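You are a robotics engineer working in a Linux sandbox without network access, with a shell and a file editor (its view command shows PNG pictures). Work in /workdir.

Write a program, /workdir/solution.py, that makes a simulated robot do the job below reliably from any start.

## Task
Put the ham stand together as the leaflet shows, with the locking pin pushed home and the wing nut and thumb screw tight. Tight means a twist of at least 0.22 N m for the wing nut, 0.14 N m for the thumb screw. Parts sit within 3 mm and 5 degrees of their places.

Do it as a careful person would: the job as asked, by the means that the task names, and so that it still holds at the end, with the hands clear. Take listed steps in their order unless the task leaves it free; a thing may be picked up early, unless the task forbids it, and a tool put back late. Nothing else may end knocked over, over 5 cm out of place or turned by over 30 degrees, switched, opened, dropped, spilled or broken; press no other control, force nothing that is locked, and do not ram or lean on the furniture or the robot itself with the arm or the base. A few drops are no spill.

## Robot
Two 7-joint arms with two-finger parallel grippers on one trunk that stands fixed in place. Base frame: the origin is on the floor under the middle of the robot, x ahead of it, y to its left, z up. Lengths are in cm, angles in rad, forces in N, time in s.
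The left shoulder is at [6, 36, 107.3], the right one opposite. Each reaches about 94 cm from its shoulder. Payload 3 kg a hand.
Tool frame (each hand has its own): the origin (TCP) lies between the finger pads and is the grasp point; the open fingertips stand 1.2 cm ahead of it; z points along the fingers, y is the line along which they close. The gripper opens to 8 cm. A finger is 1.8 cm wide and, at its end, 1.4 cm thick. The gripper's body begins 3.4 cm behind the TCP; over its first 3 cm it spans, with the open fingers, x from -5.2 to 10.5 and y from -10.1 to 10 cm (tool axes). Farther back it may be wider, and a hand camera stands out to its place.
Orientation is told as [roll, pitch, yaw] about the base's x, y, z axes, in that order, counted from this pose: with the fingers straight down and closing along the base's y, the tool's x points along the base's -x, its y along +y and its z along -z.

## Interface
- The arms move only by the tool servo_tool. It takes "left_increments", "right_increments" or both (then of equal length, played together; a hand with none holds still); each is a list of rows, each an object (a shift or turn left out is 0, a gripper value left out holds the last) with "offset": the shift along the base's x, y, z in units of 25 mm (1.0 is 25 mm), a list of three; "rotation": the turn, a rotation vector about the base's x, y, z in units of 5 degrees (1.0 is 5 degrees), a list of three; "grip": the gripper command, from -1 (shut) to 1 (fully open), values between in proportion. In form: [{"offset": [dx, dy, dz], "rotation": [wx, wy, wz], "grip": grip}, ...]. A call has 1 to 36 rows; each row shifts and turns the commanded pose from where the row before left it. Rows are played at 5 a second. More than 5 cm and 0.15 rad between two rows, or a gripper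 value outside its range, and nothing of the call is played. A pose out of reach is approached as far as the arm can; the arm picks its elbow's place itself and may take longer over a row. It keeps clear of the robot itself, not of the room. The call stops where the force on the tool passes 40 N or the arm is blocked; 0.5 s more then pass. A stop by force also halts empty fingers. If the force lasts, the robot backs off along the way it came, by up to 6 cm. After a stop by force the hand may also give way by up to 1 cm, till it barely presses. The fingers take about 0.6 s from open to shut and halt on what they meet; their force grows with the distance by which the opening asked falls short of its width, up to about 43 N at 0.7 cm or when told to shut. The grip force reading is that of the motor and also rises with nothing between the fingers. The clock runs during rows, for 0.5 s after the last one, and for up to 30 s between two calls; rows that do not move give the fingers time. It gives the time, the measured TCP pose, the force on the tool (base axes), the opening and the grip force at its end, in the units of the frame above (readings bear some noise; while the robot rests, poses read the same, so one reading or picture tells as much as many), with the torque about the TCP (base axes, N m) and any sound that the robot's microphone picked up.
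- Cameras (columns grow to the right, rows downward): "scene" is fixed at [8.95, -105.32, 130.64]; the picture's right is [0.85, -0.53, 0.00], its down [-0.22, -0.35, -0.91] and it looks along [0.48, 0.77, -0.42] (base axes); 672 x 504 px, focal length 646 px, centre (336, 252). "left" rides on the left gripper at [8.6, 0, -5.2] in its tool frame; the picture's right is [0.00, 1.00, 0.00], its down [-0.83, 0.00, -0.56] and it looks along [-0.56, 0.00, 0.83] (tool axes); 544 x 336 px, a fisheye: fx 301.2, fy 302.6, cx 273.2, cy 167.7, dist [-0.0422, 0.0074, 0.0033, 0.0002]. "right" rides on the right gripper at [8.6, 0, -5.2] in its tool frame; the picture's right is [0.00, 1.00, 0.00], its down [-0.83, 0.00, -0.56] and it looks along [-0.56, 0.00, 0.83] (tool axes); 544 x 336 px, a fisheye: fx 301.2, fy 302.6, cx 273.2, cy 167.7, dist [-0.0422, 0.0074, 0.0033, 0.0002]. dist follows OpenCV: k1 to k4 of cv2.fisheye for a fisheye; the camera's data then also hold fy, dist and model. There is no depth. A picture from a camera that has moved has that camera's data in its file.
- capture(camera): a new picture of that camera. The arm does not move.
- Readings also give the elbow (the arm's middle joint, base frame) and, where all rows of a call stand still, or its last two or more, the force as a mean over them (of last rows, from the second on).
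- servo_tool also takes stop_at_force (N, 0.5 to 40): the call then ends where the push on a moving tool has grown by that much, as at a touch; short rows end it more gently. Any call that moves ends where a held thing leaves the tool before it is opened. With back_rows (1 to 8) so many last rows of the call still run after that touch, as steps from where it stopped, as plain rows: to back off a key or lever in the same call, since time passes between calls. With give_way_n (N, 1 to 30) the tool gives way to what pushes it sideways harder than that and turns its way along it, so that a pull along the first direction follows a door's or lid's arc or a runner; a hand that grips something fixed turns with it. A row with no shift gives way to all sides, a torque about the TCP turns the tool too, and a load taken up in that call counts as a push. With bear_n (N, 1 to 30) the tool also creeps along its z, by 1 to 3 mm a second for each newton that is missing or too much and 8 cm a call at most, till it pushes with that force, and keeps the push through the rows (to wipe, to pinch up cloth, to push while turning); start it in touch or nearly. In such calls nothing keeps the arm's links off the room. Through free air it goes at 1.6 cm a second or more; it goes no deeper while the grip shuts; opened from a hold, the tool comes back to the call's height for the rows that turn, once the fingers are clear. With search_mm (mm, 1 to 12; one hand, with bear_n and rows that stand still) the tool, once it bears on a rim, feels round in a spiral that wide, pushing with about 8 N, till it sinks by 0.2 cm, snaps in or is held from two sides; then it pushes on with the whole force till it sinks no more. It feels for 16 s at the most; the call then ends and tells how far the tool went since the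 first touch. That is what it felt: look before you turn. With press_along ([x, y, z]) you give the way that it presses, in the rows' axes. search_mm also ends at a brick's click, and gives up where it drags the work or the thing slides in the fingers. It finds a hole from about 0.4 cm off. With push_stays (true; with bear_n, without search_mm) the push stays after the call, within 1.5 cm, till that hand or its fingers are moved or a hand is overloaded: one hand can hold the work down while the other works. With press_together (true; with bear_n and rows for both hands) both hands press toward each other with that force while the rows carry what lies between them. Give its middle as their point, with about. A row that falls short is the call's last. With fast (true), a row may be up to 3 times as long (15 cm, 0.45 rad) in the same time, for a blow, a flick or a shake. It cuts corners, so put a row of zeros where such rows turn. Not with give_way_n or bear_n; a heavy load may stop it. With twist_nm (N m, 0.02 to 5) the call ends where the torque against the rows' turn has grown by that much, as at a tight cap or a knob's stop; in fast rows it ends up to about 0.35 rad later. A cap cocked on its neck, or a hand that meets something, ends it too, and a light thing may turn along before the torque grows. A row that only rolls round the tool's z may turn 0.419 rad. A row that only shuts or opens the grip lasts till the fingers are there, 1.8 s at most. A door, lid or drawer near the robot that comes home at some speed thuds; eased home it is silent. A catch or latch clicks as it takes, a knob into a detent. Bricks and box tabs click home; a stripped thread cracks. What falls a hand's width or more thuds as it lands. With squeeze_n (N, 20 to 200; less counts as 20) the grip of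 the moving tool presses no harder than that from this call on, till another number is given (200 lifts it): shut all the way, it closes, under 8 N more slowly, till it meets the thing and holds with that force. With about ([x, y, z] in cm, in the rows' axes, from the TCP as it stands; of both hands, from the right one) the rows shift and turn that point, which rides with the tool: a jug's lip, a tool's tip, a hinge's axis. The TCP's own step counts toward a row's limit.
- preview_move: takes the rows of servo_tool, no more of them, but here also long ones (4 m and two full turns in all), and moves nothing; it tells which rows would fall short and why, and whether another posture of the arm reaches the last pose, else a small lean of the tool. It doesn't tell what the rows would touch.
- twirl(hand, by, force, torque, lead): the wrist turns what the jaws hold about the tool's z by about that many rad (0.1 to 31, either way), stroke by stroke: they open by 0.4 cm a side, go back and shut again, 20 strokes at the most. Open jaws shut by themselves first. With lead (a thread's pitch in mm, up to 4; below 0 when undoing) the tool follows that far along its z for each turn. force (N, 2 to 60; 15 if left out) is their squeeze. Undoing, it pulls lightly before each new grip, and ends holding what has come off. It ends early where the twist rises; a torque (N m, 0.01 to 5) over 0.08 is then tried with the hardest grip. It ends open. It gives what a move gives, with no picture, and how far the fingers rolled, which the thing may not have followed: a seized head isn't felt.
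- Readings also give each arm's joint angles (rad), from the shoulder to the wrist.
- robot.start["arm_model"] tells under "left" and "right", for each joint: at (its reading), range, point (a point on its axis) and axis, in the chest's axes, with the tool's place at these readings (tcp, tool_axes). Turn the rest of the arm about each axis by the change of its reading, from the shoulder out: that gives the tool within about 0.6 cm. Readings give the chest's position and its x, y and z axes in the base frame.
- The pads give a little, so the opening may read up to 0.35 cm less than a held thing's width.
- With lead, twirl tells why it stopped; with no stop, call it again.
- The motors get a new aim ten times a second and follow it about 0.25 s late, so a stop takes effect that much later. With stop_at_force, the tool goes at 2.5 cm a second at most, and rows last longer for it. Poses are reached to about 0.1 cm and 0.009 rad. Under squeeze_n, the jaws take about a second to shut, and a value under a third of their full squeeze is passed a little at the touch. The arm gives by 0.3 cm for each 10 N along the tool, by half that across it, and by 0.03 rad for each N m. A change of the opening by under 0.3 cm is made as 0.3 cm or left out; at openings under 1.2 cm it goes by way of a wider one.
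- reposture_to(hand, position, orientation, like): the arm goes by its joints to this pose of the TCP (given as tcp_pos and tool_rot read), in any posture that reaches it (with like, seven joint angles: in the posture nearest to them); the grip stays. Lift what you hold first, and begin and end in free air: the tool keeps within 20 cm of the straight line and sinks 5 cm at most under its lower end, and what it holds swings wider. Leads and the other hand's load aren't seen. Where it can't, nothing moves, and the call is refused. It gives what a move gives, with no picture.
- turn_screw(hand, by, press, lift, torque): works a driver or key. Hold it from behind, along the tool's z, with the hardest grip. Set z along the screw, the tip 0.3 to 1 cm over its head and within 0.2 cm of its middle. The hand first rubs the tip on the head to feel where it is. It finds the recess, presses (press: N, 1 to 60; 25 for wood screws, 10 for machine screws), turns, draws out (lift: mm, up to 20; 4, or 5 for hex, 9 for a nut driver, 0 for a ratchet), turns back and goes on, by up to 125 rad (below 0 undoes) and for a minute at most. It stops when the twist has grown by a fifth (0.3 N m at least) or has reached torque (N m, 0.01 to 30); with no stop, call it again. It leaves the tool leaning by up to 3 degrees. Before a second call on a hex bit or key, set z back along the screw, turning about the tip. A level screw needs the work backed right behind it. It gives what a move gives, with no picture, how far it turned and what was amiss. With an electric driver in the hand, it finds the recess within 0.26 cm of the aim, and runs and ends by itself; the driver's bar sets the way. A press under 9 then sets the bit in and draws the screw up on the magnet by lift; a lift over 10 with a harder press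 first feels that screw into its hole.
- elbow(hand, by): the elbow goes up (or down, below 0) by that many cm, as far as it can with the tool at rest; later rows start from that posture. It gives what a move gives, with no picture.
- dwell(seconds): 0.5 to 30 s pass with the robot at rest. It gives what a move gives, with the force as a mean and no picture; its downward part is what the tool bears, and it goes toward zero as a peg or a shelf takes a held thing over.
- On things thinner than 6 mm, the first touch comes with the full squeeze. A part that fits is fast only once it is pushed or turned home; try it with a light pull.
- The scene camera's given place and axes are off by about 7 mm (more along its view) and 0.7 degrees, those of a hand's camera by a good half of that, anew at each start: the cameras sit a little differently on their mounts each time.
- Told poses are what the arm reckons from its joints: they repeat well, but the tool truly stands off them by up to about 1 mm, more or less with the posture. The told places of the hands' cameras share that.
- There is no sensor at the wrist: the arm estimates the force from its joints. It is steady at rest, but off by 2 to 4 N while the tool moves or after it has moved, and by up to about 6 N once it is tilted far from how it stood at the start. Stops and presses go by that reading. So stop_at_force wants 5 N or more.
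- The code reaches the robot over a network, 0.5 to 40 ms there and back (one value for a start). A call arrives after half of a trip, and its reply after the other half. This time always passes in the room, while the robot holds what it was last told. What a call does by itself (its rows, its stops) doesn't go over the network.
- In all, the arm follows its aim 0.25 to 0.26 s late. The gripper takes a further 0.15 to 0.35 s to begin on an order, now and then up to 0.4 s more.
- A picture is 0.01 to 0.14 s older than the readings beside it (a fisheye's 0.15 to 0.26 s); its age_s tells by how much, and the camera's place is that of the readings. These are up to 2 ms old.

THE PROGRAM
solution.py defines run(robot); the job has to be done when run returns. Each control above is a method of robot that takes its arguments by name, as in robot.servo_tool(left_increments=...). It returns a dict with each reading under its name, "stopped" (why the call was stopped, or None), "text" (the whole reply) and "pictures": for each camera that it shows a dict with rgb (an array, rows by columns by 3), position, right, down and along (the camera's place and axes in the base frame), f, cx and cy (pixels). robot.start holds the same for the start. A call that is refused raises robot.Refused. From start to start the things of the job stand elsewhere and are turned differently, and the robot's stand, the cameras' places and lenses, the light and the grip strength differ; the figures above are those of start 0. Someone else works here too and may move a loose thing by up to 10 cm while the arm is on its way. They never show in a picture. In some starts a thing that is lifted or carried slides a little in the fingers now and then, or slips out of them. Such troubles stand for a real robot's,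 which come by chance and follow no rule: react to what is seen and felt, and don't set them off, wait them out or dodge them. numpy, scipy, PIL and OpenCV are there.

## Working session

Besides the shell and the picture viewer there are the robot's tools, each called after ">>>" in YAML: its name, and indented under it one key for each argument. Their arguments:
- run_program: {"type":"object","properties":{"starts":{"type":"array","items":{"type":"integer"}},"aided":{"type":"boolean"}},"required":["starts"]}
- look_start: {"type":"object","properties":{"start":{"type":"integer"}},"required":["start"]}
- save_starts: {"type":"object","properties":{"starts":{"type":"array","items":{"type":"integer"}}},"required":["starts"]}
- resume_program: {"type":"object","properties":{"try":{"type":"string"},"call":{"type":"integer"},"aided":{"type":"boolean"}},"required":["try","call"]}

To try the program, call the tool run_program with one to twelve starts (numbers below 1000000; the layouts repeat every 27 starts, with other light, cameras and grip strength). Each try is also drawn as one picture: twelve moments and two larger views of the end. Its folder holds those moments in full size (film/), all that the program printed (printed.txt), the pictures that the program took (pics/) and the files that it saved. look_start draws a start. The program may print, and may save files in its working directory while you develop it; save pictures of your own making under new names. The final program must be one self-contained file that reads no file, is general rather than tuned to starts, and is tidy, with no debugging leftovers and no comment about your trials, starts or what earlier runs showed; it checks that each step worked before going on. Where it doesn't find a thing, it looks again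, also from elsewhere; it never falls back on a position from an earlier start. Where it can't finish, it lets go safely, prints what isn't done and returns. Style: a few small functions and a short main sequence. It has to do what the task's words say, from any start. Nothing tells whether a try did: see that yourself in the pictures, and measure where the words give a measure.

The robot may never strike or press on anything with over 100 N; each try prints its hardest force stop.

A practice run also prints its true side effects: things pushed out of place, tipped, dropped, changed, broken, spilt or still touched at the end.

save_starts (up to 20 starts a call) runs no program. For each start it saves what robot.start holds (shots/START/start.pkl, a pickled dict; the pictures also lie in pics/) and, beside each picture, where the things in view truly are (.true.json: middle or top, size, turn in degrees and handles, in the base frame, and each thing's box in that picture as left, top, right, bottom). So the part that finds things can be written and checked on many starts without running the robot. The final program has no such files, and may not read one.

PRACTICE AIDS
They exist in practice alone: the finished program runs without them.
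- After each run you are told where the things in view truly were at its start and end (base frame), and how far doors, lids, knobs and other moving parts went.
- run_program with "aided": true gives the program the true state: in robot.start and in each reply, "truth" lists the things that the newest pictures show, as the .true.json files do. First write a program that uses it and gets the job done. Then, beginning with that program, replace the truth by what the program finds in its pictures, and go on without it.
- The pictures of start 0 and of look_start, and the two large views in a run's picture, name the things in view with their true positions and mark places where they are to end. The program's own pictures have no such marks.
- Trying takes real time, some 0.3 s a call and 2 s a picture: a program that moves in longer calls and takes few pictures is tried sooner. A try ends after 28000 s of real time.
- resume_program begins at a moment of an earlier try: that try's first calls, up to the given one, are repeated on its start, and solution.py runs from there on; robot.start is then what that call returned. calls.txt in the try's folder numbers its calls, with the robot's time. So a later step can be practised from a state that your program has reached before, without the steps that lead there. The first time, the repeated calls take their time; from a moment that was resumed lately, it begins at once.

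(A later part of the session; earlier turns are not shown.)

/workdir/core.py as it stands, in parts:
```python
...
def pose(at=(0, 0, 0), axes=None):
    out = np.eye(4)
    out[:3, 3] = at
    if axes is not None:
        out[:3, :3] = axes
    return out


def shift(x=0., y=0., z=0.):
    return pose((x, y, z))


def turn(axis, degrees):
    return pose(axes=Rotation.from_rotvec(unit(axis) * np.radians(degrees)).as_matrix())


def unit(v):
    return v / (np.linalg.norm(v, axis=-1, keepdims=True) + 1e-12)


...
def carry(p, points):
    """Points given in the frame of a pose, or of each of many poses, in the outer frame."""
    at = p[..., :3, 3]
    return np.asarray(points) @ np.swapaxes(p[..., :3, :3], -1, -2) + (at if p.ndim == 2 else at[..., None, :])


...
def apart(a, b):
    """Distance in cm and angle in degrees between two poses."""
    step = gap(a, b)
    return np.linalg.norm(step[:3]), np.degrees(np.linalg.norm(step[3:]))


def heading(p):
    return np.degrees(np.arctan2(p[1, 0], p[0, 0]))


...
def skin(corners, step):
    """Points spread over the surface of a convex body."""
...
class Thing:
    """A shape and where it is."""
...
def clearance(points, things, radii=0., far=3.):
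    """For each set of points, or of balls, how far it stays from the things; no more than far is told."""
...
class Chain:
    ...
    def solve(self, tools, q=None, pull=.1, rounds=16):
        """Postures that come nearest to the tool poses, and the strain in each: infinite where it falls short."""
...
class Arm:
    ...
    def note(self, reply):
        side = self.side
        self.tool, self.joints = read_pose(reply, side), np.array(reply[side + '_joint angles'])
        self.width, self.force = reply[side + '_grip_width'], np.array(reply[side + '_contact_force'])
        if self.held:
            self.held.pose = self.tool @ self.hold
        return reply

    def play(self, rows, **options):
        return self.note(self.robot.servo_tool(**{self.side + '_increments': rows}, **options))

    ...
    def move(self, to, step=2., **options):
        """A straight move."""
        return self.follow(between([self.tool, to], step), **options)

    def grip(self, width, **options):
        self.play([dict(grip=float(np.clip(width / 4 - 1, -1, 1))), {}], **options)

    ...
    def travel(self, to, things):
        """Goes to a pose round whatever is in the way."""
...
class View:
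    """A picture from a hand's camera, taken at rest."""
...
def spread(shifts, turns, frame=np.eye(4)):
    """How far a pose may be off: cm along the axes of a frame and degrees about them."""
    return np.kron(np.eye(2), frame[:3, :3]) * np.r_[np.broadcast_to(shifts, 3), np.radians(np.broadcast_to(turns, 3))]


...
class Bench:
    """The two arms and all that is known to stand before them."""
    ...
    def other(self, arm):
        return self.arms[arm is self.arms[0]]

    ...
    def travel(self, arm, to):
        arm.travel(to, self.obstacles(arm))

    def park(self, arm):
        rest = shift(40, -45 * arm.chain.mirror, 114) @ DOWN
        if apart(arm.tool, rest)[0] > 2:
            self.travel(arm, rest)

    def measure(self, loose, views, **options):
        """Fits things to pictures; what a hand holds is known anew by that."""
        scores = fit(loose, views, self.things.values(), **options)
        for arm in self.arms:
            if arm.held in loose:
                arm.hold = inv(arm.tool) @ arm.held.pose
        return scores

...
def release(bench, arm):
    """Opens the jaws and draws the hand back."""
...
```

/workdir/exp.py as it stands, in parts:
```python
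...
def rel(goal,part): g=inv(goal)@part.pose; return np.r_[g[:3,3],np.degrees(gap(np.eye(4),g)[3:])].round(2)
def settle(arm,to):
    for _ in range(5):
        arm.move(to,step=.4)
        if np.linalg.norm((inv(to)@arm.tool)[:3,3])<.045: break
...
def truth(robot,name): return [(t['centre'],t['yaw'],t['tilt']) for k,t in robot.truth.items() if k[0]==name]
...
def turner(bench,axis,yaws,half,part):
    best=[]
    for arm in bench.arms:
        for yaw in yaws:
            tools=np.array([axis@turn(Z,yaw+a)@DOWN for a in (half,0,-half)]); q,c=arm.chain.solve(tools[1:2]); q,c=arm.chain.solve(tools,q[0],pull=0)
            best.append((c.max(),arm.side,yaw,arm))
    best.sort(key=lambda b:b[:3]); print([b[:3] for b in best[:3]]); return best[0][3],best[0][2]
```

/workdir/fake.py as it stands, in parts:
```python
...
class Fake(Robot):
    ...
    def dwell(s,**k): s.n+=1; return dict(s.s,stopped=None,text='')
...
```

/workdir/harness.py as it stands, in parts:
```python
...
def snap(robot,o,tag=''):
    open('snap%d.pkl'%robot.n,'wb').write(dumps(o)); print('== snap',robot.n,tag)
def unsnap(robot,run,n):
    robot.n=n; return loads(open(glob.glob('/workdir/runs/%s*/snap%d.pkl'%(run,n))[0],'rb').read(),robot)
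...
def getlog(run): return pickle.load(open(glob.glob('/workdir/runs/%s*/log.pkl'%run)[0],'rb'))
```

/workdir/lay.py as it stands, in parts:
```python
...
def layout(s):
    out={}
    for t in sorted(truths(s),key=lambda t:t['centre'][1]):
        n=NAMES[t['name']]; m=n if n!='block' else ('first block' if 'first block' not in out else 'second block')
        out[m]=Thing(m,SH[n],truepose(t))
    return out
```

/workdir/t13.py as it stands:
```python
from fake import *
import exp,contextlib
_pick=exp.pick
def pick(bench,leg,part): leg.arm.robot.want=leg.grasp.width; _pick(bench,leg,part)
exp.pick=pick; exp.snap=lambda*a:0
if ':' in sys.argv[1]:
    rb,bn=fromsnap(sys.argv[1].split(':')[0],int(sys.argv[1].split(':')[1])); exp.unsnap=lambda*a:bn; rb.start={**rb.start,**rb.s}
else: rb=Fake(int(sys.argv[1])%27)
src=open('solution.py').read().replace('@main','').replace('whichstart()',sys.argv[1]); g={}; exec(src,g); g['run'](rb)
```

>>> resume_program:
  try: "016_start37"
  call: 171
  aided: true

```text
start 37: the program ran to its end; ended at 655 s after 227 calls; force stops 0; side effects: none; picture: runs/022_start37/film.png
truly, at the start (base frame, cm): ham stand base middle [72.8, -15.0, 83.5], turned -91.0 degrees; upright arm middle [80.0, 37.1, 92.4], turned -90.0 degrees; locking pin middle [65.7, 22.0, 83.2], turned -90.0 degrees; cradle block middle [81.4, 22.5, 83.6], turned -90.0 degrees; cradle block middle [81.4, 14.5, 83.6], turned -90.0 degrees; steel spike middle [74.5, 12.5, 82.9], turned -90.0 degrees; drip dish middle [63.7, 37.5, 82.4], turned -90.0 degrees; hoof collar middle [72.0, 31.5, 85.3], turned -90.0 degrees; brass washer middle [63.5, 16.2, 82.4], turned -90.0 degrees; wing nut middle [63.0, 27.5, 82.5], turned 0.0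 degrees; thumb screw middle [58.0, 7.9, 81.5], turned -147.0 degrees; ham stand parts board middle [71.5, 27.0, 81.7], turned -90.0 degrees; coffee pot middle [69.0, 58.0, 90.0], turned -40.0 degrees; ball of churro dough middle [90.8, -24.7, 82.2], turned 180.0 degrees
truly, at the end (base frame, cm): ham stand base middle [73.0, -15.0, 83.5], turned -91.0 degrees; upright arm middle [73.3, -3.8, 92.0], turned -91.0 degrees; locking pin middle [66.0, -1.3, 85.0], turned -92.0 degrees; cradle block middle [81.4, 22.5, 83.6], turned -90.0 degrees; cradle block middle [81.4, 14.5, 83.6], turned -90.0 degrees; steel spike middle [74.5, 12.5, 82.9], turned -90.0 degrees; drip dish middle [63.7, 37.5, 82.4], turned -90.0 degrees; hoof collar middle [73.3, -3.9, 104.9], turned -92.0 degrees; brass washer middle [73.4, -0.9, 101.7], turned -39.0 degrees; wing nut middle [73.4, -0.9, 103.8], turned 96.0 degrees; thumb screw middle [58.0, 7.9, 81.5], turned -147.0 degrees; small clay dish middle [95.0, -5.0, 81.8], turned 180.0 degrees; ripe tomato middle [89.7, 18.0, 82.4], turned -150.0 degrees; ripe tomato middle [95.2, 11.1, 82.5], turned 180.0 degrees; ham stand parts board middle [71.5, 27.0, 81.7], turned -90.0 degrees; ball of churro dough middle [90.8, -24.7, 82.2], turned 180.0 degrees
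d; short by 0.1 cm and 0.122 rad)
30 547.1 1.71 1.65 45 [2.6 1.7 0.4] -0.11 -0.39
   [320 servo_tool] stopped in row 2 (right hand): the held thing left the tool; the commanded pose is now the measured one
   [321 servo_tool] right hand out of reach, approached as far as the arm can: row 7 (row 7: the arm is stretched; short by 0.1 cm and 0.122 rad)
31 556.1 1.71 1.65 46 [1.6 0.  1.7] -0.08 -0.2
   [325 servo_tool] stopped in row 2 (right hand): the held thing left the tool; the commanded pose is now the measured one
32 564.2 3.74 3.07 13 [1.5 0.9 0.5] -0.24 -0.26
   [329 servo_tool] right hand out of reach, approached as far as the arm can: row 7 (row 7: the arm is stretched; short by 0.1 cm and 0.122 rad)
33 571.7 1.69 1.65 46 [ 1.6 -1.6  1.8] -0.19 -0.24
   [333 servo_tool] stopped in row 3 (right hand): the held thing left the tool; the commanded pose is now the measured one
34 579.8 3.72 2.56 15 [0.3 0.9 2.1] -0.18 -0.21
   [337 servo_tool] right hand out of reach, approached as far as the arm can: row 7 (row 7: the arm is stretched; short by 0.1 cm and 0.122 rad)
35 587.5 1.72 1.65 46 [ 1.2 -0.2  2.8] -0.16 -0.26
[([73.4, -0.9, 103.8], 65.0, 0)]
[([73.4, -0.9, 103.8], 65.0, 0)]
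== snap 343 tight
[([73.4, -0.9, 103.8], 65.0, 0)]
w 3.73 -0.2 -0.24
   [349 servo_tool] stopped in row 2 (right hand): the held thing left the tool; the commanded pose is now the measured one
4 -0.26 2.12 | 8 -0.05 1.67 | 12 -0.23 1.66 | 16 -0.27 1.65 | 20 -0.16 1.65 | 24 -0.13 1.65 | 28 -0.05 1.65 | 32 -0.14 1.65 | 36 -0.15 1.65 | 40 -0.25 1.65 | 44 -0.1 1.65 | 46 -0.41 1.65 | [([73.4, -0.9, 103.8], 66.0, 0)] [([73.0, -15.0, 83.5], -91.0, 0)]
w 3.69 -0.21 -0.25
   [366 servo_tool] stopped in row 2 (right hand): the held thing left the tool; the commanded pose is now the measured one
4 -0.18 1.74 | 8 -0.19 1.67 | 12 -0.14 1.66 | 16 -0.25 1.66 | 20 -0.18 1.66 | 24 0.02 1.66 | 28 -0.09 1.66 | 32 -0.09 1.66 | 36 -0.16 1.66 | 40 0.02 1.66 | 44 -0.07 1.66 | 47 -0.22 1.66 | [([73.4, -0.9, 103.8], 65.0, 0)] [([73.0, -15.0, 83.5], -91.0, 0)]
w 2.34 -0.17 -0.15
4 -0.24 2.34 | 8 -0.29 2.34 | 12 -0.1 2.34 | 16 -0.08 2.34 | 20 -0.25 2.34 | 24 -0.19 2.34 | 27 -0.23 2.34 | 32 -0.18 2.34 | 36 -0.26 2.34 | 40 -0.09 2.34 | 44 -0.11 2.34 | 46 -0.27 2.34 | [([73.4, -0.9, 103.8], 96.0, 0)] [([73.0, -15.0, 83.5], -91.0, 0)]
   [398 servo_tool] right hand out of reach, approached as far as the arm can: row 2 (row 2: the arm is stretched; short by 0.8 cm and 0.0 rad)
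== snap 398 nut done
real 628s
```

```bash
cd /workdir; head -70 runs/022_start37/printed.txt | cut -c1-220
```

```text
[(np.float64(0.03905379495141982), 'right', 180), (np.float64(inf), 'left', 180)]
room [np.float64(0.51), np.float64(0.16), np.float64(0.94), np.float64(0.16), np.float64(0.53), np.float64(0.16)]
   [187 servo_tool] right hand out of reach, approached as far as the arm can: row 7 (row 7: the arm is stretched; short by 0.2 cm and 0.14 rad)
0 294.6 1.54 1.53 46 [2.1 0.7 1.8] -0.15 -0.17
   [191 servo_tool] right hand out of reach, approached as far as the arm can: row 7 (row 7: the arm is stretched; short by 0.1 cm and 0.122 rad)
1 303.3 1.53 1.52 43 [0.7 1.  4.2] -0.15 -0.12
   [194 servo_tool] stopped in row 1 (right hand): the held thing left the tool; the commanded pose is now the measured one
   [195 servo_tool] right hand out of reach, approached as far as the arm can: row 7 (row 7: the arm is stretched; short by 0.2 cm and 0.14 rad)
2 311.4 2.44 1.54 45 [3.9 0.9 3.7] -0.07 -0.28
   [198 servo_tool] stopped in row 1 (right hand): the held thing left the tool; the commanded pose is now the measured one
   [199 servo_tool] right hand out of reach, approached as far as the arm can: row 7 (row 7: the arm is stretched; short by 0.2 cm and 0.14 rad)
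3 319.8 1.99 1.55 45 [2.8 1.4 3.2] -0.14 -0.11
   [202 servo_tool] stopped in row 1 (right hand): the held thing left the tool; the commanded pose is now the measured one
   [203 servo_tool] right hand out of reach, approached as far as the arm can: row 7 (row 7: the arm is stretched; short by 0.2 cm and 0.14 rad)
4 328.4 1.62 1.54 45 [2.4 1.  5.8] -0.17 -0.3
   [206 servo_tool] stopped in row 1 (right hand): the held thing left the tool; the commanded pose is now the measured one
   [207 servo_tool] right hand out of reach, approached as far as the arm can: row 7 (row 7: the arm is stretched; short by 0.1 cm and 0.105 rad)
5 337.5 1.66 1.59 46 [ 2.2  1.6 -1.6] -0.2 -0.19
[([73.4, -0.9, 103.8], 67.0, 0)]
   [212 servo_tool] stopped in row 2 (right hand): the held thing left the tool; the commanded pose is now the measured one
   [213 servo_tool] right hand out of reach, approached as far as the arm can: row 7 (row 7: the arm is stretched; short by 0.1 cm and 0.105 rad)
6 346.3 1.98 1.56 46 [3.8 0.1 6. ] -0.17 -0.28
   [217 servo_tool] stopped in row 3 (right hand): the held thing left the tool; the commanded pose is now the measured one
7 355.6 3.75 1.72 17 [0.4 0.2 2.1] -0.22 -0.32
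   [221 servo_tool] stopped in row 5 (right hand): the torque grew by the amount asked; the commanded pose is now the measured one
8 363.3 1.62 1.59 31 [1.7 1.4 2.5] -0.32 -0.24
   [225 servo_tool] right hand out of reach, approached as far as the arm can: row 7 (row 7: the arm is stretched; short by 0.1 cm and 0.14 rad)
9 372.3 1.63 1.59 45 [1.9 2.1 4. ] -0.32 -0.17
   [229 servo_tool] stopped in row 2 (right hand): the held thing left the tool; the commanded pose is now the measured one
10 381.8 3.72 1.72 14 [ 1.5  0.8 -0.2] -0.29 -0.26
   [233 servo_tool] right hand out of reach, approached as far as the arm can: row 7 (row 7: the arm is stretched; short by 0.1 cm and 0.14 rad)
11 389.7 1.66 1.63 45 [1.8 1.7 3.1] -0.05 -0.21
[([73.4, -0.9, 103.8], 67.0, 0)]
   [238 servo_tool] stopped in row 2 (right hand): the held thing left the tool; the commanded pose is now the measured one
   [239 servo_tool] right hand out of reach, approached as far as the arm can: row 7 (row 7: the arm is stretched; short by 0.1 cm and 0.14 rad)
12 398.8 1.76 1.63 45 [4.  4.  2.6] -0.11 -0.32
   [242 servo_tool] stopped in row 2 (right hand): the held thing left the tool; the commanded pose is now the measured one
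   [243 servo_tool] right hand out of reach, approached as far as the arm can: row 7 (row 7: the arm is stretched; short by 0.1 cm and 0.14 rad)
13 406.8 1.75 1.63 45 [3.6 1.5 5.4] -0.23 -0.23
   [246 servo_tool] stopped in row 2 (right hand): the held thing left the tool; the commanded pose is now the measured one
   [247 servo_tool] right hand out of reach, approached as far as the arm can: row 7 (row 7: the arm is stretched; short by 0.1 cm and 0.14 rad)
14 414.8 1.73 1.63 45 [3.4 2.  3.2] -0.15 -0.26
   [250 servo_tool] stopped in row 2 (right hand): the held thing left the tool; the commanded pose is now the measured one
   [251 servo_tool] right hand out of reach, approached as far as the arm can: row 7 (row 7: the arm is stretched; short by 0.2 cm and 0.14 rad)
15 423.1 1.98 1.64 45 [3.4 3.9 1.9] -0.27 -0.24
   [255 servo_tool] stopped in row 3 (right hand): the held thing left the tool; the commanded pose is now the measured one
16 431.0 3.74 2.02 16 [0.6 0.7 0.3] -0.16 -0.17
   [259 servo_tool] right hand out of reach, approached as far as the arm can: row 7 (row 7: the arm is stretched; short by 0.1 cm and 0.105 rad)
17 438.6 1.71 1.64 46 [3.8 1.  2.9] -0.26 -0.26
[([73.4, -0.9, 103.8], 65.0, 0)]
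   [265 servo_tool] stopped in row 3 (right hand): the held thing left the tool; the commanded pose is now the measured one
18 448.1 3.76 1.74 18 [ 2.   0.9 -0.3] -0.25 -0.01
   [269 servo_tool] right hand out of reach, approached as far as the arm can: row 7 (row 7: the arm is stretched; short by 0.1 cm and 0.122 rad)
19 455.9 1.71 1.65 46 [3.1 1.5 0.1] -0.07 -0.36
   [272 servo_tool] stopped in row 2 (right hand): the held thing left the tool; the commanded pose is now the measured one
   [273 servo_tool] right hand out of reach, approached as far as the arm can: row 7 (row 7: the arm is stretched; short by 0.1 cm and 0.122 rad)
20 464.0 1.81 1.65 46 [1.9 1.5 3.4] -0.19 -0.28
   [277 servo_tool] stopped in row 2 (right hand): the held thing left the tool; the commanded pose is now the measured one
21 471.9 3.76 1.76 13 [-0.5  0.6  1.4] -0.15 -0.28
   [281 servo_tool] right hand out of reach, approached as far as the arm can: row 7 (row 7: the arm is stretched; short by 0.1 cm and 0.122 rad)
22 479.7 1.71 1.65 46 [3.3 1.2 1.8] -0.22 -0.48
   [285 servo_tool] right hand out of reach, approached as far as the arm can: row 7 (row 7: the arm is stretched; short by 0.1 cm and 0.122 rad)
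23 488.8 1.68 1.65 45 [ 3.  -0.4  3.4] -0.27 -0.12
[([73.4, -0.9, 103.8], 66.0, 0)]
   [290 servo_tool] stopped in row 2 (right hand): the held thing left the tool; the commanded pose is now the measured one
   [291 servo_tool] right hand out of reach, approached as far as the arm can: row 7 (row 7: the arm is stretched; short by 0.1 cm and 0.122 rad)
24 498.2 1.78 1.65 45 [3.4 0.3 1.2] -0.12 -0.2
   [294 servo_tool] stopped in row 1 (right hand): the held thing left the tool; the commanded pose is now the measured one
   [295 servo_tool] right hand out of reach, approached as far as the arm can: row 7 (row 7: the arm is stretched; short by 0.1 cm and 0.14 rad)
25 506.4 1.71 1.65 45 [2.  0.  1.7] -0.28 -0.32
```

```bash
cd /workdir; cat > t14.py <<'EOF'
from fake import *
rb=Fake(10); b=Bench(rb); a=b.arms[1]; c=a.chain
print(rb.start['arm_model']['right']['range']); print(c.points.round(1)); print(c.tool[:3,3])
for z in (102.5,104,110,112,114):
  out=[]
  for tilt in (0,10,20,30):
    d=np.arange(60,100,.25); u=unit(np.array([70,30,0.]))
    tools=np.array([shift(*(np.array([6,-36,z])+x*u))@turn(Z,23)@turn(Y,-tilt)@DOWN for x in d])
    q,s=c.solve(tools,rounds=30); out.append((tilt,d[np.isfinite(s)].max()))
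  print(z,out)
for s in range(27):
    T=layout(s); U=T['base'].pose@LEAFLET['upright'][2]; n=carry(U,(-.6,0,22.5)); w=carry(U,(5.4,0,30))
    print(s,n.round(1),[round(float(np.hypot(p[0]-6,p[1]-y)),1) for p in (n,w) for y in (36,-36)],round(heading(U)))
L=getlog('022'); 
for l in L[:2]: print(l['tool'][:3,3])
EOF
python t14.py
```

```text
[[-2.86234, 2.86234], [-1.72788, 1.72788], [-2.86234, 2.86234], [0.10472, 3.03687], [-2.86234, 2.86234], [-0.57596, 3.12414], [-3.64774, 2.07694]]
[[  6.  -36.  107.3]
 [  6.  -36.  107.3]
 [  3.2 -36.7 138.7]
 [ 11.  -34.  139.5]
 [ 47.6 -21.3 133.3]
 [ 47.6 -21.3 133.3]
 [ 55.9 -18.4 122.6]]
[ 55.94 -18.4  112.65]
102.5 [(0, np.float64(78.5)), (10, np.float64(82.5)), (20, np.float64(86.0)), (30, np.float64(89.0))]
104 [(0, np.float64(78.25)), (10, np.float64(82.0)), (20, np.float64(85.75)), (30, np.float64(88.75))]
110 [(0, np.float64(76.5)), (10, np.float64(80.5)), (20, np.float64(84.25)), (30, np.float64(87.75))]
112 [(0, np.float64(75.75)), (10, np.float64(79.75)), (20, np.float64(83.75)), (30, np.float64(87.25))]
114 [(0, np.float64(75.0)), (10, np.float64(79.0)), (20, np.float64(83.0)), (30, np.float64(86.5))]
0 [ 62.9   0.5 103.5] [67.1, 67.6, 70.8, 64.9] -86
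1 [ 70.3 -19.7 103.5] [85.1, 66.3, 89.0, 64.9] -92
2 [ 67.7 -31.9 103.5] [91.7, 61.8, 87.2, 62.3] 92
3 [ 72.8 -13.5 103.5] [83.1, 70.5, 86.8, 68.8] -90
4 [ 60.2 -26.6 103.5] [82.8, 55.1, 78.3, 56.3] 91
5 [ 68.9 -11.2 103.5] [78.6, 67.6, 82.4, 65.7] -89
6 [ 72.8  -8.9 103.5] [80.5, 72.1, 83.6, 69.6] -94
7 [ 72.4 -20.4 103.5] [87.1, 68.2, 90.5, 66.2] -98
8 [ 72.   -5.2 103.5] [77.8, 72.9, 81.1, 70.5] -91
9 [ 71.5 -13.7 103.5] [82.2, 69.2, 85.7, 67.1] -94
10 [ 73.   -0.9 103.5] [76.5, 75.7, 79.5, 73.0] -91
11 [ 71.6 -10.1 103.5] [80.2, 70.5, 83.2, 67.9] -97
12 [ 74.5  -6.2 103.5] [80.4, 74.7, 83.8, 72.6] -89
13 [ 66.8   0.9 103.5] [70.2, 71.1, 72.8, 67.6] -96
14 [ 63.4 -15.8 103.5] [77.4, 60.9, 82.1, 60.0] -82
15 [ 70.3 -14.8 103.5] [82.0, 67.7, 86.1, 66.5] -86
16 [ 72.3  -8.8 103.5] [80.0, 71.7, 83.5, 69.6] -90
17 [ 69.5   0.1 103.5] [72.9, 73.0, 75.9, 70.1] -92
18 [ 64.6 -14.7 103.5] [77.5, 62.4, 81.0, 59.9] -97
19 [ 77.1  -4.5 103.5] [81.8, 77.8, 84.8, 75.3] -92
20 [ 61.4 -19.6 103.5] [78.5, 57.8, 83.4, 57.3] -81
21 [ 71.2   1.  103.5] [74.0, 75.0, 77.0, 72.1] -91
22 [ 72.  -27.  103.5] [91.2, 66.6, 86.2, 66.2] 104
23 [ 74.5  -4.4 103.5] [79.5, 75.4, 82.4, 72.7] -94
24 [ 63.2 -10.6 103.5] [73.7, 62.6, 77.2, 59.8] -96
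25 [ 72.  -43.  103.5] [102.9, 66.4, 98.4, 66.0] 90
26 [ 72.6 -20.4 103.5] [87.3, 68.4, 91.8, 68.0] -83
[ 73.35  -0.84 107.95]
[ 73.28  -0.99 104.06]
```

```bash
cd /workdir; cat > t14.py <<'EOF'
from fake import *
col=Thing('c',COLLAR,shift(2.35,0,20)); pts=np.vstack([skin(b,.2) for b in HAND])
for z in (1.5,1.7,1.9,2.4):
  for e in (0,.3):
    print(z,e,[(a,round(float(clearance(carry(shift(-.6,0,20.8+z)@turn(Z,180+a)@DOWN@shift(x=-e),pts)[None],[col])[0]),2)) for a in (0,36,39,42,45,50)])
EOF
python t14.py; head -50 runs/021_start37/printed.txt | cut -c1-150
```

```text
1.5 0 [(0, 0.2), (36, 0.36), (39, 0.19), (42, 0.03), (45, -0.13), (50, -0.15)]
1.5 0.3 [(0, 0.05), (36, 0.56), (39, 0.4), (42, 0.22), (45, 0.03), (50, -0.15)]
1.7 0 [(0, 0.27), (36, 0.41), (39, 0.22), (42, 0.07), (45, -0.05), (50, -0.15)]
1.7 0.3 [(0, 0.05), (36, 0.6), (39, 0.44), (42, 0.28), (45, 0.12), (50, -0.15)]
1.9 0 [(0, 0.35), (36, 0.47), (39, 0.28), (42, 0.14), (45, -0.02), (50, -0.14)]
1.9 0.3 [(0, 0.05), (36, 0.67), (39, 0.49), (42, 0.3), (45, 0.16), (50, -0.04)]
2.4 0 [(0, 0.35), (36, 0.65), (39, 0.52), (42, 0.38), (45, 0.23), (50, 0.01)]
2.4 0.3 [(0, 0.1), (36, 0.81), (39, 0.66), (42, 0.5), (45, 0.37), (50, 0.17)]
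[(np.float64(0.03905379495141982), 'right', 180), (np.float64(inf), 'left', 180)]
0 1.41 1.41 90 [-0.8  1.7  1.2] -0.15 -0.23
1 1.47 1.43 90 [ 1.7 -0.4 -1. ] -0.21 -0.29
2 1.42 1.41 90 [ 1.1 -0.6  1.2] -0.14 -0.19
3 1.44 1.42 90 [ 0.8 -0.2  1.3] -0.26 -0.11
4 1.41 1.41 90 [1.2 0.2 1.8] -0.22 -0.07
5 1.42 1.41 90 [-0.3  1.5  1.9] -0.15 -0.18
6 1.41 1.41 90 [1.5 0.5 1.6] -0.13 -0.16
7 1.43 1.42 90 [ 1.3 -0.6 -0.2] -0.17 -0.02
8 1.44 1.43 90 [-0.3  1.1  0.8] -0.31 -0.22
9 1.42 1.39 90 [2.5 1.  2.7] -0.35 -0.14
10 1.42 1.41 90 [0.6 1.3 0.2] -0.14 -0.23
11 1.45 1.43 90 [-0.4 -0.5  2.2] -0.21 -0.24
12 1.44 1.43 90 [2.8 0.2 2. ] -0.05 -0.19
13 1.44 1.42 90 [ 1.4 -0.6  0.1] -0.17 -0.1
14 1.42 1.41 90 [ 1.4 -1.1 -0.3] -0.25 -0.03
15 1.4 1.4 90 [-0.2  1.2  1.3] -0.32 -0.21
16 1.42 1.42 90 [3.  1.6 0.3] -0.16 -0.23
17 1.42 1.41 90 [0.4 0.5 3.6] -0.27 -0.2
18 1.42 1.41 90 [0.5 0.7 1.9] -0.04 -0.3
19 1.4 1.4 90 [1.  0.2 0.4] -0.29 -0.09
20 1.45 1.44 90 [1.9 0.5 0.9] -0.12 -0.29
21 1.42 1.4 90 [1.2 0.6 2.3] -0.22 -0.16
   [275 servo_tool] stopped in row 8 (right hand): the torque grew by the amount asked; the commanded pose is now the measured one
22 1.41 1.4 90 [2.4 0.5 0.1] -0.31 -0.07
[([73.2, -1.0, 103.1], -113.0, 0)]
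== snap 277 tight
[([73.4, -0.9, 103.1], -112.0, 0)]
w 1.45 -0.19 -0.24
4 -0.02 1.44 | 8 -0.21 1.44 | 12 -0.17 1.44 | 16 -0.15 1.43 | 20 -0.26 1.43 | 24 -0.15 1.43 | 28 -0.18 1.43 | 32 -0.3 1.43 | 36 -0.08 1.43 | 40 -0.21 
 pick thumb screw right [0.33] [ 0.2   0.1  -0.01 -0.   -0.    0.1 ]
   [305 servo_tool] stopped in row 3 (right hand): force; 
 width 0.0 stopped in row 3 (right hand): the force on the tool changed by as much as was asked; the commanded pose now lies on the row's line, as far
Traceback (most recent call last):
  File "/workdir/harness.py", line 49, in run
    try: go(Robot(robot))
         ~~^^^^^^^^^^^^^^
  File "solution.py", line 29, in run
    arm,goal=bring(bench,'thumb screw'); part=arm.held; at=lambda z:goal@shift(z=z)@inv(arm.hold); print('tilt',arm.tool[2,2])
             ~~~~~^^^^^^^^^^^^^^^^^^^^^
  File "/workdir/exp.py", line 24, in bring
    pick(bench,leg,part)
    ~~~~^^^^^^^^^^^^^^^^
  File "/workdir/core.py", line 829, in pick
    raise Trouble('the jaws missed the ' + part.name)
core.Trouble: the jaws missed the thumb screw

real 406s
```

```bash
cd /workdir; cut -c1-170 runs/020_start37/printed.txt | head -60;  cut -c1-170 runs/019_start37/printed.txt | head -50; ls runs/020_start37
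```

```text
bear [-0.   -0.05  0.83  0.2   0.08  0.21] w 3.86 F [-0.9  1.3  5.3] T [-0.07, -0.02, 0.14]
[([73.4, -0.9, 103.8], 179.0, 0)]
[(np.float64(0.03905379495141982), 'right', 180), (np.float64(inf), 'left', 180)]
[0.437 0.581] [ 0.061  0.014 -0.007  0.005 -0.003  0.002] [  0.05  -0.01   0.77   0.68   0.73 -90.2 ]
0 1.4 1.4 [ 0.    0.01  0.03  0.   -0.   -0.  ] [2.4 1.4 4.3] -0.08 -0.2
[([73.4, -0.9, 103.8], 69.0, 0)]
1 1.41 1.41 [ 0.02 -0.01 -0.    0.   -0.   -0.  ] [-0.2  1.3  0.1] -0.2 -0.33
   [199 servo_tool] stopped in row 16 (right hand): the torque grew by the amount asked; the commanded pose is now the measured one
2 1.41 1.4 [-0.01  0.01  0.03 -0.    0.    0.06] [2.1 0.1 2.2] -0.18 -0.18
3 1.39 1.38 [ 0.   -0.01  0.1  -0.   -0.   -0.  ] [2.3 1.1 5. ] -0.18 -0.3
   [207 servo_tool] stopped in row 7 (right hand): the torque grew by the amount asked; the commanded pose is now the measured one
4 1.46 1.45 [ 0.04  0.   -0.15 -0.01 -0.    1.14] [-3.   1.3 -1.7] -0.21 -0.25
[([73.4, -0.9, 103.7], 134.0, 0)]
5 1.52 1.51 [ 0.04 -0.02 -0.05 -0.    0.    0.  ] [2.3 1.5 0.2] -0.16 -0.26
6 3.87 3.87 [ 0.05 -0.02  0.07  0.   -0.   -0.  ] [1.8 2.2 4.2] -0.09 -0.22
   [221 servo_tool] stopped in row 3 (right hand): the torque grew by the amount asked; the commanded pose is now the measured one
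7 1.5 1.5 [ 0.01  0.    0.03 -0.    0.    1.52] [-0.3 -0.8  0.3] -0.43 -0.22
8 1.5 1.5 [ 0.03 -0.03  0.04  0.   -0.   -0.  ] [-0.4  1.   6. ] -0.1 -0.23
[([73.4, -1.0, 103.6], -138.0, 0)]
9 3.86 3.86 [ 0.05 -0.01 -0.1  -0.    0.   -0.01] [1.4 1.3 2. ] -0.2 -0.17
10 1.5 1.5 [ 0.05 -0.03  0.04  0.    0.   -0.  ] [0.  1.1 4.4] -0.09 -0.04
11 3.87 3.87 [-0.04 -0.03 -0.04  0.   -0.   -0.  ] [0.5 1.5 0.4] -0.18 -0.2
   [243 servo_tool] stopped in row 3 (right hand): the torque grew by the amount asked; the commanded pose is now the measured one
12 1.51 1.51 [-0.09  0.01  0.01 -0.   -0.    1.46] [-0.3  0.2 -1.7] -0.28 -0.26
[([73.4, -0.9, 103.5], -56.0, 0)]
13 1.48 1.48 [ 0.   -0.03  0.03  0.   -0.    0.  ] [-0.5  0.5  4.1] -0.12 -0.23
   [253 servo_tool] stopped in row 4 (right hand): the torque grew by the amount asked; the commanded pose is now the measured one
14 3.85 3.85 [-0.01 -0.01  0.11 -0.    0.    1.36] [1.7 1.4 0.8] -0.33 -0.29
[([73.3, -1.0, 103.4], -159.0, 0)]
== snap 255 tight
real 256s
(np.float64(0.014142135623728137), np.float64(0.0))
   [177 servo_tool] left hand out of reach, approached as far as the arm can: row 2 (row 2: joint 7 at its end (1 is at the shoulder); short by 0.1 cm and 0.052 rad)
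over [ 0.02 -0.    1.52  0.02  0.06 20.15] w 3.86 F [-1.8  0.6 -0.4] T [0.12, -0.3, -0.02]
bear [ 0.03  0.01  0.92  0.12  0.2  20.2 ] w 3.86 F [ 0.  -0.2  4.7] T [0.06, -0.08, 0.11]
[([73.3, -0.9, 103.8], -161.0, 0)]
turn [ -0.01  -0.12   0.88   0.14  -0.24 -59.61] w 3.86 F [-0.3 -1.1  3.7] T [0.02, -0.15, 0.03]
[([73.4, -0.9, 103.8], 119.0, 0)]
   [185 servo_tool] left hand out of reach, approached as far as the arm can: row 8 (row 8: joint 7 at its end (1 is at the shoulder); short by 0.0 cm and 0.157 rad)
shut [ 0.07 -0.05  0.66 -0.16  0.44 21.23] w 1.58 F [-0.1  0.9 -1.3] T [-0.18, 0.08, -0.06]
   [187 servo_tool] stopped in row 8 (left hand): the torque grew by the amount asked; the commanded pose is now the measured one
turn [  0.1    0.03   0.76   0.55  -0.21 -66.48] w 1.47 F [-0.1  0.8 -0.4] T [-0.27, -0.08, -0.15]
[([73.2, -0.9, 103.8], 45.0, 1)]
shut [ 0.04  0.01  0.75  0.18  0.21 21.01] w 1.48 F [-0.3 -0.2  0.5] T [0.17, -0.06, 0.05]
   [193 servo_tool] stopped in row 8 (left hand): the torque grew by the amount asked; the commanded pose is now the measured one
turn [  0.04   0.06   0.76   1.28  -0.13 -68.02] w 1.46 F [0.6 0.3 0.2] T [-0.06, 0.05, 0.01]
[([73.2, -1.1, 103.8], -2.0, 1)]
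shut [ 0.08  0.04  0.76  0.74 -0.33 21.01] w 1.46 F [0.  0.  0.5] T [0.03, 0.02, -0.11]
   [199 servo_tool] stopped in row 8 (left hand): the torque grew by the amount asked; the commanded pose is now the measured one
turn [  0.08   0.03   0.74   1.49   0.17 -68.19] w 1.46 F [0.4 0.2 0.7] T [-0.03, 0.06, 0.0]
[([73.2, -0.9, 103.7], -137.0, 1)]
shut [ 0.16  0.01  0.68  1.12 -0.14 21.4 ] w 1.48 F [-1.5 -0.3 -0.2] T [0.02, -0.17, -0.02]
   [205 servo_tool] stopped in row 8 (left hand): the torque grew by the amount asked; the commanded pose is now the measured one
turn [  0.11   0.02   0.68   1.74   0.39 -66.18] w 1.47 F [-0.7  0.9  1.2] T [-0.27, -0.03, -0.01]
[([73.2, -0.9, 103.7], 180.0, 1)]
shut [ 0.16 -0.05  0.68  1.29 -0.39 21.92] w 1.46 F [-1.1  0.6  0. ] T [0.07, -0.17, -0.08]
turn [  0.15  -0.01   0.68   2.21   0.27 -68.07] w 1.45 F [0.9 0.6 3.2] T [-0.29, 0.09, 0.15]
[([73.1, -0.9, 103.6], 44.0, 1)]
shut [ 0.19 -0.06  0.4   1.57 -0.99 21.39] w 1.53 F [-0.3  0.6  0.4] T [-0.01, -0.16, 0.03]
   [217 servo_tool] stopped in row 8 (left hand): the torque grew by the amount asked; the commanded pose is now the measured one
turn [  0.04   0.01   0.42   2.57   0.01 -65.82] w 1.52 F [3.1 1.  0.2] T [-0.16, -0.13, 0.06]
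[([73.1, -1.0, 103.6], 1.0, 1)]
shut [ 0.26 -0.06  0.48  1.46 -1.01 21.8 ] w 3.75 F [-0.4  1.5 -0.2] T [0.14, -0.09, -0.05]
   [223 servo_tool] stopped in row 6 (left hand): the held thing left the tool; the commanded pose is now the measured one
turn [  0.22  -0.08   0.25   2.24  -0.86 -20.59] w 1.55 F [ 0.9 -0.1  0.6] T [-0.02, -0.01, -0.05]
[([73.4, -0.9, 103.6], -90.0, 0)]
   [227 servo_tool] left hand out of reach, approached as far as the arm can: row 5 (row 5: joint 7 at its end (1 is at the shoulder); short by 0.1 cm and 0.192 rad)
shut [ 0.27 -0.11  0.24  1.64 -1.26 22.31] w 1.55 F [-0.3  0.1 -0.3] T [0.04, -0.22, -0.04]
   [229 servo_tool] stopped in row 8 (left hand): the torque grew by the amount asked; the commanded pose is now the measured one
turn [  0.11  -0.14   0.3    3.13   0.22 -62.94] w 1.53 F [4. 0. 1.] T [-0.18, -0.15, 0.02]
[([73.2, -0.9, 103.5], -176.0, 1)]
   [233 servo_tool] left hand out of reach, approached as far as the arm can: row 8 (row 8: joint 7 at its end (1 is at the shoulder); short by 0.1 cm and 0.087 rad)
shut [ 0.22 -0.11  0.28  2.39 -1.53 22.06] w 3.81 F [-0.2  1.3  0. ] T [-0.13, -0.21, -0.06]
   [235 servo_tool] stopped in row 6 (left hand): the held thing left the tool; the commanded pose is now the measured one
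turn [  0.29  -0.11   0.03   3.2   -0.49 -33.8 ] w 1.59 F [ 2.7 -1.2  0.5] T [-0.17, -0.23, -0.02]
[([73.4, -0.9, 103.5], 78.0, 0)]
   [239 servo_tool] left hand out of reach, approached as far as the arm can: row 6 (row 6: joint 7 at its end (1 is at the shoulder); short by 0.0 cm and 0.192 rad)
shut [ 0.32 -0.19  0.08  2.12 -1.57 22.7 ] w 1.59 F [ 0.2 -0.1  0.8] T [-0.04, 0.03, -0.07]
real 196s
calls.txt
film
film.png
log.pkl
pics
printed.txt
snap255.pkl
solution.py
```

```bash
cd /workdir; cat > solution.py <<'EOF'
import sys; sys.path.insert(0,'/workdir')
from exp import *
@main
def run(robot):
    bench=unsnap(robot,'016',171); CUR['bench']=bench; T=bench.things
    arm=bench.arms[0]
    for a in bench.arms: a.note(robot.start)
    part=arm.held; goal=T['upright'].pose@LEAFLET['wing nut'][2]@turn(Z,90); at=lambda z:goal@shift(z=z)@inv(arm.hold)
    if abs(rel(goal,part)[5])>90: goal=goal@turn(Z,180)
    tz=lambda:robot.last[arm.side+'_wrist_torque'][2]
    def tzm(n=3): return round(np.mean([tz()]+[arm.note(robot.dwell(seconds=.5)) and tz() for _ in range(n)]),2)
    settle(arm,at(1.55)); arm.play([{}]*8,bear_n=5); release(bench,arm)
    seatp=T['upright'].pose@LEAFLET['wing nut'][2]
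    arm,yaw=turner(bench,seatp@shift(z=2.5),[180],45,part); bench.park(bench.other(arm)); arm.grip(5.4)
    tool=lambda h,a:seatp@shift(z=1.7+h)@turn(Z,yaw+a)@DOWN
    spin=lambda deg,n:[dict(rotation=list(arm.tool[:3,2]*deg/n/5))]*n
    def back(an,h):
        g=gap(arm.tool@turn(Z,-an),tool(h,40)); arm.play([dict(grip=.35)]+spin(-an,4)+[dict(offset=list(g[:3]/2.5),rotation=list(np.degrees(g[3:])/5))])
    bench.travel(arm,tool(4.5,40)); bench.measure({T['upright']:spread((.2,.2,.1),.7),part:spread(.2,3)},[View(arm)]); seatp=T['upright'].pose@LEAFLET['wing nut'][2]
    h=.85; arm.move(tool(h,40),step=1)
    for k in range(40):
        h=max(0,h-.032); a=arm.tool; c=robot.last.get('clock',0)
        st=arm.play([dict(grip=-1)]+spin(80,4 if k<19 else 10),squeeze_n=30,twist_nm=.45)['stopped']; an=apart(a,arm.tool)[1]; print(k,c,arm.width,round(an),arm.force,tz())
        if st and 'torque' in st and h<.3: print('mean',tzm()); break
        back(an,h)
        if k%6==5 or k>22: View(arm); print(truth(robot,'wing nut'))
    View(arm); print(truth(robot,'wing nut')); snap(robot,bench,'tight')
    for sq,lim in ((30,.6),(60,1.),(100,2.5)):
        back(an,0); View(arm); print(truth(robot,'wing nut')); t0=tzm(); arm.grip(0,squeeze_n=sq); print('w',arm.width,t0,tzm()); a=arm.tool
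        for k in range(12):
            arm.play(spin(5,1)); an=apart(a,arm.tool)[1]; t=tzm(1); print(round(an),round(t-t0,2),arm.width,end=' | ')
            if t-t0>lim: break
        View(arm); print(truth(robot,'wing nut'),truth(robot,'ham stand base'))
    arm.grip(5.4); arm.move(shift(z=4)@arm.tool); part.pose=seatp; snap(robot,bench,'nut done')
EOF
python t13.py 016:171 | tail -3 | cut -c1-200
```

```text
39 0.0 0 80 [0. 0. 0.] 0.0
[]
[]Traceback (most recent call last):
  File "/workdir/t13.py", line 9, in <module>
    src=open('solution.py').read().replace('@main','').replace('whichstart()',sys.argv[1]); g={}; exec(src,g); g['run'](rb)
                                                                                                               ~~~~~~~~^^^^
  File "<string>", line 29, in run
  File "<string>", line 18, in back
  File "/workdir/core.py", line 414, in play
    return self.note(self.robot.servo_tool(**{self.side + '_increments': rows}, **options))
                     ~~~~~~~~~~~~~~~~~~~~~^^^^^^^^^^^^^^^^^^^^^^^^^^^^^^^^^^^^^^^^^^^^^^^^
  File "/workdir/fake.py", line 21, in servo_tool
    assert np.linalg.norm(st[:3])<5 and np.linalg.norm(st[3:])<.42
           ^^^^^^^^^^^^^^^^^^^^^^^^^^^^^^^^^^^^^^^^^^^^^^^^^^^^^^^
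AssertionError
```

>>> resume_program:
  try: "016_start37"
  call: 171
  aided: true

```text
start 37: the program ran to its end; ended at 462 s after 103 calls; force stops 0; side effects: none; picture: runs/023_start37/film.png
truly, at the start (base frame, cm): ham stand base middle [72.8, -15.0, 83.5], turned -91.0 degrees; upright arm middle [80.0, 37.1, 92.4], turned -90.0 degrees; locking pin middle [65.7, 22.0, 83.2], turned -90.0 degrees; cradle block middle [81.4, 22.5, 83.6], turned -90.0 degrees; cradle block middle [81.4, 14.5, 83.6], turned -90.0 degrees; steel spike middle [74.5, 12.5, 82.9], turned -90.0 degrees; drip dish middle [63.7, 37.5, 82.4], turned -90.0 degrees; hoof collar middle [72.0, 31.5, 85.3], turned -90.0 degrees; brass washer middle [63.5, 16.2, 82.4], turned -90.0 degrees; wing nut middle [63.0, 27.5, 82.5], turned 0.0 degrees; thumb screw middle [58.0, 7.9, 81.5], turned -147.0 degrees; ham stand parts board middle [71.5, 27.0, 81.7], turned -90.0 degrees; coffee pot middle [69.0, 58.0, 90.0], turned -40.0 degrees; ball of churro dough middle [90.8, -24.7, 82.2], turned 180.0 degrees
truly, at the end (base frame, cm): ham stand base middle [73.0, -15.0, 83.5], turned -91.0 degrees; upright arm middle [73.3, -3.8, 92.0], turned -92.0 degrees; locking pin middle [66.0, -1.3, 85.0], turned -92.0 degrees; cradle block middle [81.4, 22.5, 83.6], turned -90.0 degrees; cradle block middle [81.4, 14.5, 83.6], turned -90.0 degrees; steel spike middle [74.5, 12.5, 82.9], turned -90.0 degrees; drip dish middle [63.7, 37.5, 82.4], turned -90.0 degrees; hoof collar middle [73.3, -3.8, 104.9], turned -90.0 degrees; brass washer middle [73.4, -0.8, 101.7], turned 5.0 degrees; wing nut middle [73.4, -0.9, 103.0], turned 157.0 degrees; thumb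 screw middle [58.0, 7.9, 81.5], turned -147.0 degrees; small clay dish middle [95.0, -5.0, 81.8], turned 180.0 degrees; ripe tomato middle [89.7, 18.0, 82.4], turned -150.0 degrees; ripe tomato middle [95.2, 11.1, 82.5], turned 180.0 degrees; ham stand parts board middle [71.5, 27.0, 81.7], turned -90.0 degrees; ball of churro dough middle [90.8, -24.7, 82.2], turned 180.0 degrees
.5 3.81 81 [0.7 0.9 1.1] -0.19
3 305.0 1.59 80 [0.7 1.9 0.7] -0.17
4 309.4 3.84 80 [ 0.3  1.  -1. ] -0.18
5 313.5 1.46 80 [0.1 1.  2.2] -0.24
[([73.4, -0.9, 103.6], 71.0, 0)]
6 0 1.48 80 [3.4 1.1 4.8] -0.12
7 323.4 3.81 80 [-1.4  1.4  1.1] -0.23
8 327.7 1.61 80 [0.6 0.7 1.6] -0.19
9 334.1 3.84 80 [1.  1.7 1.9] -0.04
10 337.9 1.48 80 [0.4 0.5 3.3] -0.11
11 342.6 1.5 80 [0.2 0.  0.5] -0.11
[([73.4, -0.9, 103.5], 25.0, 0)]
12 0 3.81 80 [2.2 1.9 1.2] -0.11
13 352.3 1.62 80 [2.3 0.3 0.4] -0.23
14 357.1 3.84 80 [1.3 0.8 2.1] -0.18
15 361.1 1.5 81 [-0.2  1.2  0.7] -0.11
16 365.8 1.5 80 [0.  2.1 4.7] -0.36
17 370.3 3.83 80 [1.6 1.6 2. ] -0.11
[([73.4, -0.9, 103.3], -54.0, 0)]
18 0 1.61 80 [0.8 1.5 1.1] -0.11
19 380.5 3.85 80 [ 1.3  1.8 -0.5] -0.33
20 386.9 1.5 80 [ 3.   2.3 -0.6] -0.14
21 392.6 1.52 80 [2.7 1.6 2.8] -0.26
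22 398.0 3.83 80 [-1.2  0.9 -1.4] -0.15
23 403.1 1.64 80 [-1.2  0.7 -1. ] -0.09
[([73.4, -0.9, 103.2], -134.0, 0)]
24 0 3.85 80 [0.9 1.  1.4] -0.19
[([73.4, -0.9, 103.2], 146.0, 0)]
25 0 1.51 80 [ 2.  -1.   0.2] -0.15
[([73.4, -0.9, 103.1], 71.0, 0)]
26 0 1.51 80 [1.7 0.  3.3] -0.11
[([73.4, -0.9, 103.1], 26.0, 0)]
27 0 3.85 80 [-2.9  1.3  1. ] -0.2
[([73.4, -0.9, 103.1], -54.0, 0)]
28 0 1.62 80 [ 1.3  1.  -0.6] -0.22
[([73.4, -0.9, 103.1], -133.0, 0)]
   [262 servo_tool] stopped in row 11 (right hand): the held thing left the tool; the commanded pose is now the measured one
29 0 1.57 80 [-0.9 -0.1  1.2] -0.22
[([73.4, -0.9, 103.0], -163.0, 0)]
   [266 servo_tool] stopped in row 2 (right hand): the torque grew by the amount asked; the commanded pose is now the measured one
30 0 1.56 3 [1.3 2.  1.7] -0.18
mean -0.2
[([73.4, -0.9, 103.0], 157.0, 0)]
== snap 271 tight
[([73.4, -0.9, 103.0], 157.0, 0)]
Traceback (most recent call last):
  File "/workdir/harness.py", line 49, in run
    try: go(Robot(robot))
         ~~^^^^^^^^^^^^^^
  File "solution.py", line 29, in run
    back(an,0); View(arm); print(truth(robot,'wing nut')); t0=tzm(); arm.grip(0,squeeze_n=sq); print('w',arm.width,t0,tzm()); a=arm.tool
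                                                              ~~~^^
  File "solution.py", line 11, in tzm
    def tzm(n=3): return round(np.mean([tz()]+[arm.note(robot.dwell(seconds=.5)) and tz() for _ in range(n)]),2)
                                        ~~^^
  File "solution.py", line 10, in <lambda>
    tz=lambda:robot.last[arm.side+'_wrist_torque'][2]
              ~~~~~~~~~~^^^^^^^^^^^^^^^^^^^^^^^^^^
KeyError: 'right_wrist_torque'

real 342s
```

```bash
cd /workdir; cut -c1-400 runs/023_start37/printed.txt | head -70
```

```text
[(np.float64(0.03905379495141982), 'right', 180), (np.float64(inf), 'left', 180)]
0 291.8 1.48 80 [-0.7 -0.9  0.9] -0.17
1 296.3 1.48 80 [1.2 1.2 2.3] -0.32
2 300.5 3.81 81 [0.7 0.9 1.1] -0.19
3 305.0 1.59 80 [0.7 1.9 0.7] -0.17
4 309.4 3.84 80 [ 0.3  1.  -1. ] -0.18
5 313.5 1.46 80 [0.1 1.  2.2] -0.24
[([73.4, -0.9, 103.6], 71.0, 0)]
6 0 1.48 80 [3.4 1.1 4.8] -0.12
7 323.4 3.81 80 [-1.4  1.4  1.1] -0.23
8 327.7 1.61 80 [0.6 0.7 1.6] -0.19
9 334.1 3.84 80 [1.  1.7 1.9] -0.04
10 337.9 1.48 80 [0.4 0.5 3.3] -0.11
11 342.6 1.5 80 [0.2 0.  0.5] -0.11
[([73.4, -0.9, 103.5], 25.0, 0)]
12 0 3.81 80 [2.2 1.9 1.2] -0.11
13 352.3 1.62 80 [2.3 0.3 0.4] -0.23
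14 357.1 3.84 80 [1.3 0.8 2.1] -0.18
15 361.1 1.5 81 [-0.2  1.2  0.7] -0.11
16 365.8 1.5 80 [0.  2.1 4.7] -0.36
17 370.3 3.83 80 [1.6 1.6 2. ] -0.11
[([73.4, -0.9, 103.3], -54.0, 0)]
18 0 1.61 80 [0.8 1.5 1.1] -0.11
19 380.5 3.85 80 [ 1.3  1.8 -0.5] -0.33
20 386.9 1.5 80 [ 3.   2.3 -0.6] -0.14
21 392.6 1.52 80 [2.7 1.6 2.8] -0.26
22 398.0 3.83 80 [-1.2  0.9 -1.4] -0.15
23 403.1 1.64 80 [-1.2  0.7 -1. ] -0.09
[([73.4, -0.9, 103.2], -134.0, 0)]
24 0 3.85 80 [0.9 1.  1.4] -0.19
[([73.4, -0.9, 103.2], 146.0, 0)]
25 0 1.51 80 [ 2.  -1.   0.2] -0.15
[([73.4, -0.9, 103.1], 71.0, 0)]
26 0 1.51 80 [1.7 0.  3.3] -0.11
[([73.4, -0.9, 103.1], 26.0, 0)]
27 0 3.85 80 [-2.9  1.3  1. ] -0.2
[([73.4, -0.9, 103.1], -54.0, 0)]
28 0 1.62 80 [ 1.3  1.  -0.6] -0.22
[([73.4, -0.9, 103.1], -133.0, 0)]
   [262 servo_tool] stopped in row 11 (right hand): the held thing left the tool; the commanded pose is now the measured one
29 0 1.57 80 [-0.9 -0.1  1.2] -0.22
[([73.4, -0.9, 103.0], -163.0, 0)]
   [266 servo_tool] stopped in row 2 (right hand): the torque grew by the amount asked; the commanded pose is now the measured one
30 0 1.56 3 [1.3 2.  1.7] -0.18
mean -0.2
[([73.4, -0.9, 103.0], 157.0, 0)]
== snap 271 tight
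[([73.4, -0.9, 103.0], 157.0, 0)]
Traceback (most recent call last):
  File "/workdir/harness.py", line 49, in run
    try: go(Robot(robot))
         ~~^^^^^^^^^^^^^^
  File "solution.py", line 29, in run
    back(an,0); View(arm); print(truth(robot,'wing nut')); t0=tzm(); arm.grip(0,squeeze_n=sq); print('w',arm.width,t0,tzm()); a=arm.tool
                                                              ~~~^^
  File "solution.py", line 11, in tzm
    def tzm(n=3): return round(np.mean([tz()]+[arm.note(robot.dwell(seconds=.5)) and tz() for _ in range(n)]),2)
                                        ~~^^
  File "solution.py", line 10, in <lambda>
    tz=lambda:robot.last[arm.side+'_wrist_torque'][2]
              ~~~~~~~~~~^^^^^^^^^^^^^^^^^^^^^^^^^^
KeyError: 'right_wrist_torque'

real 342s
```

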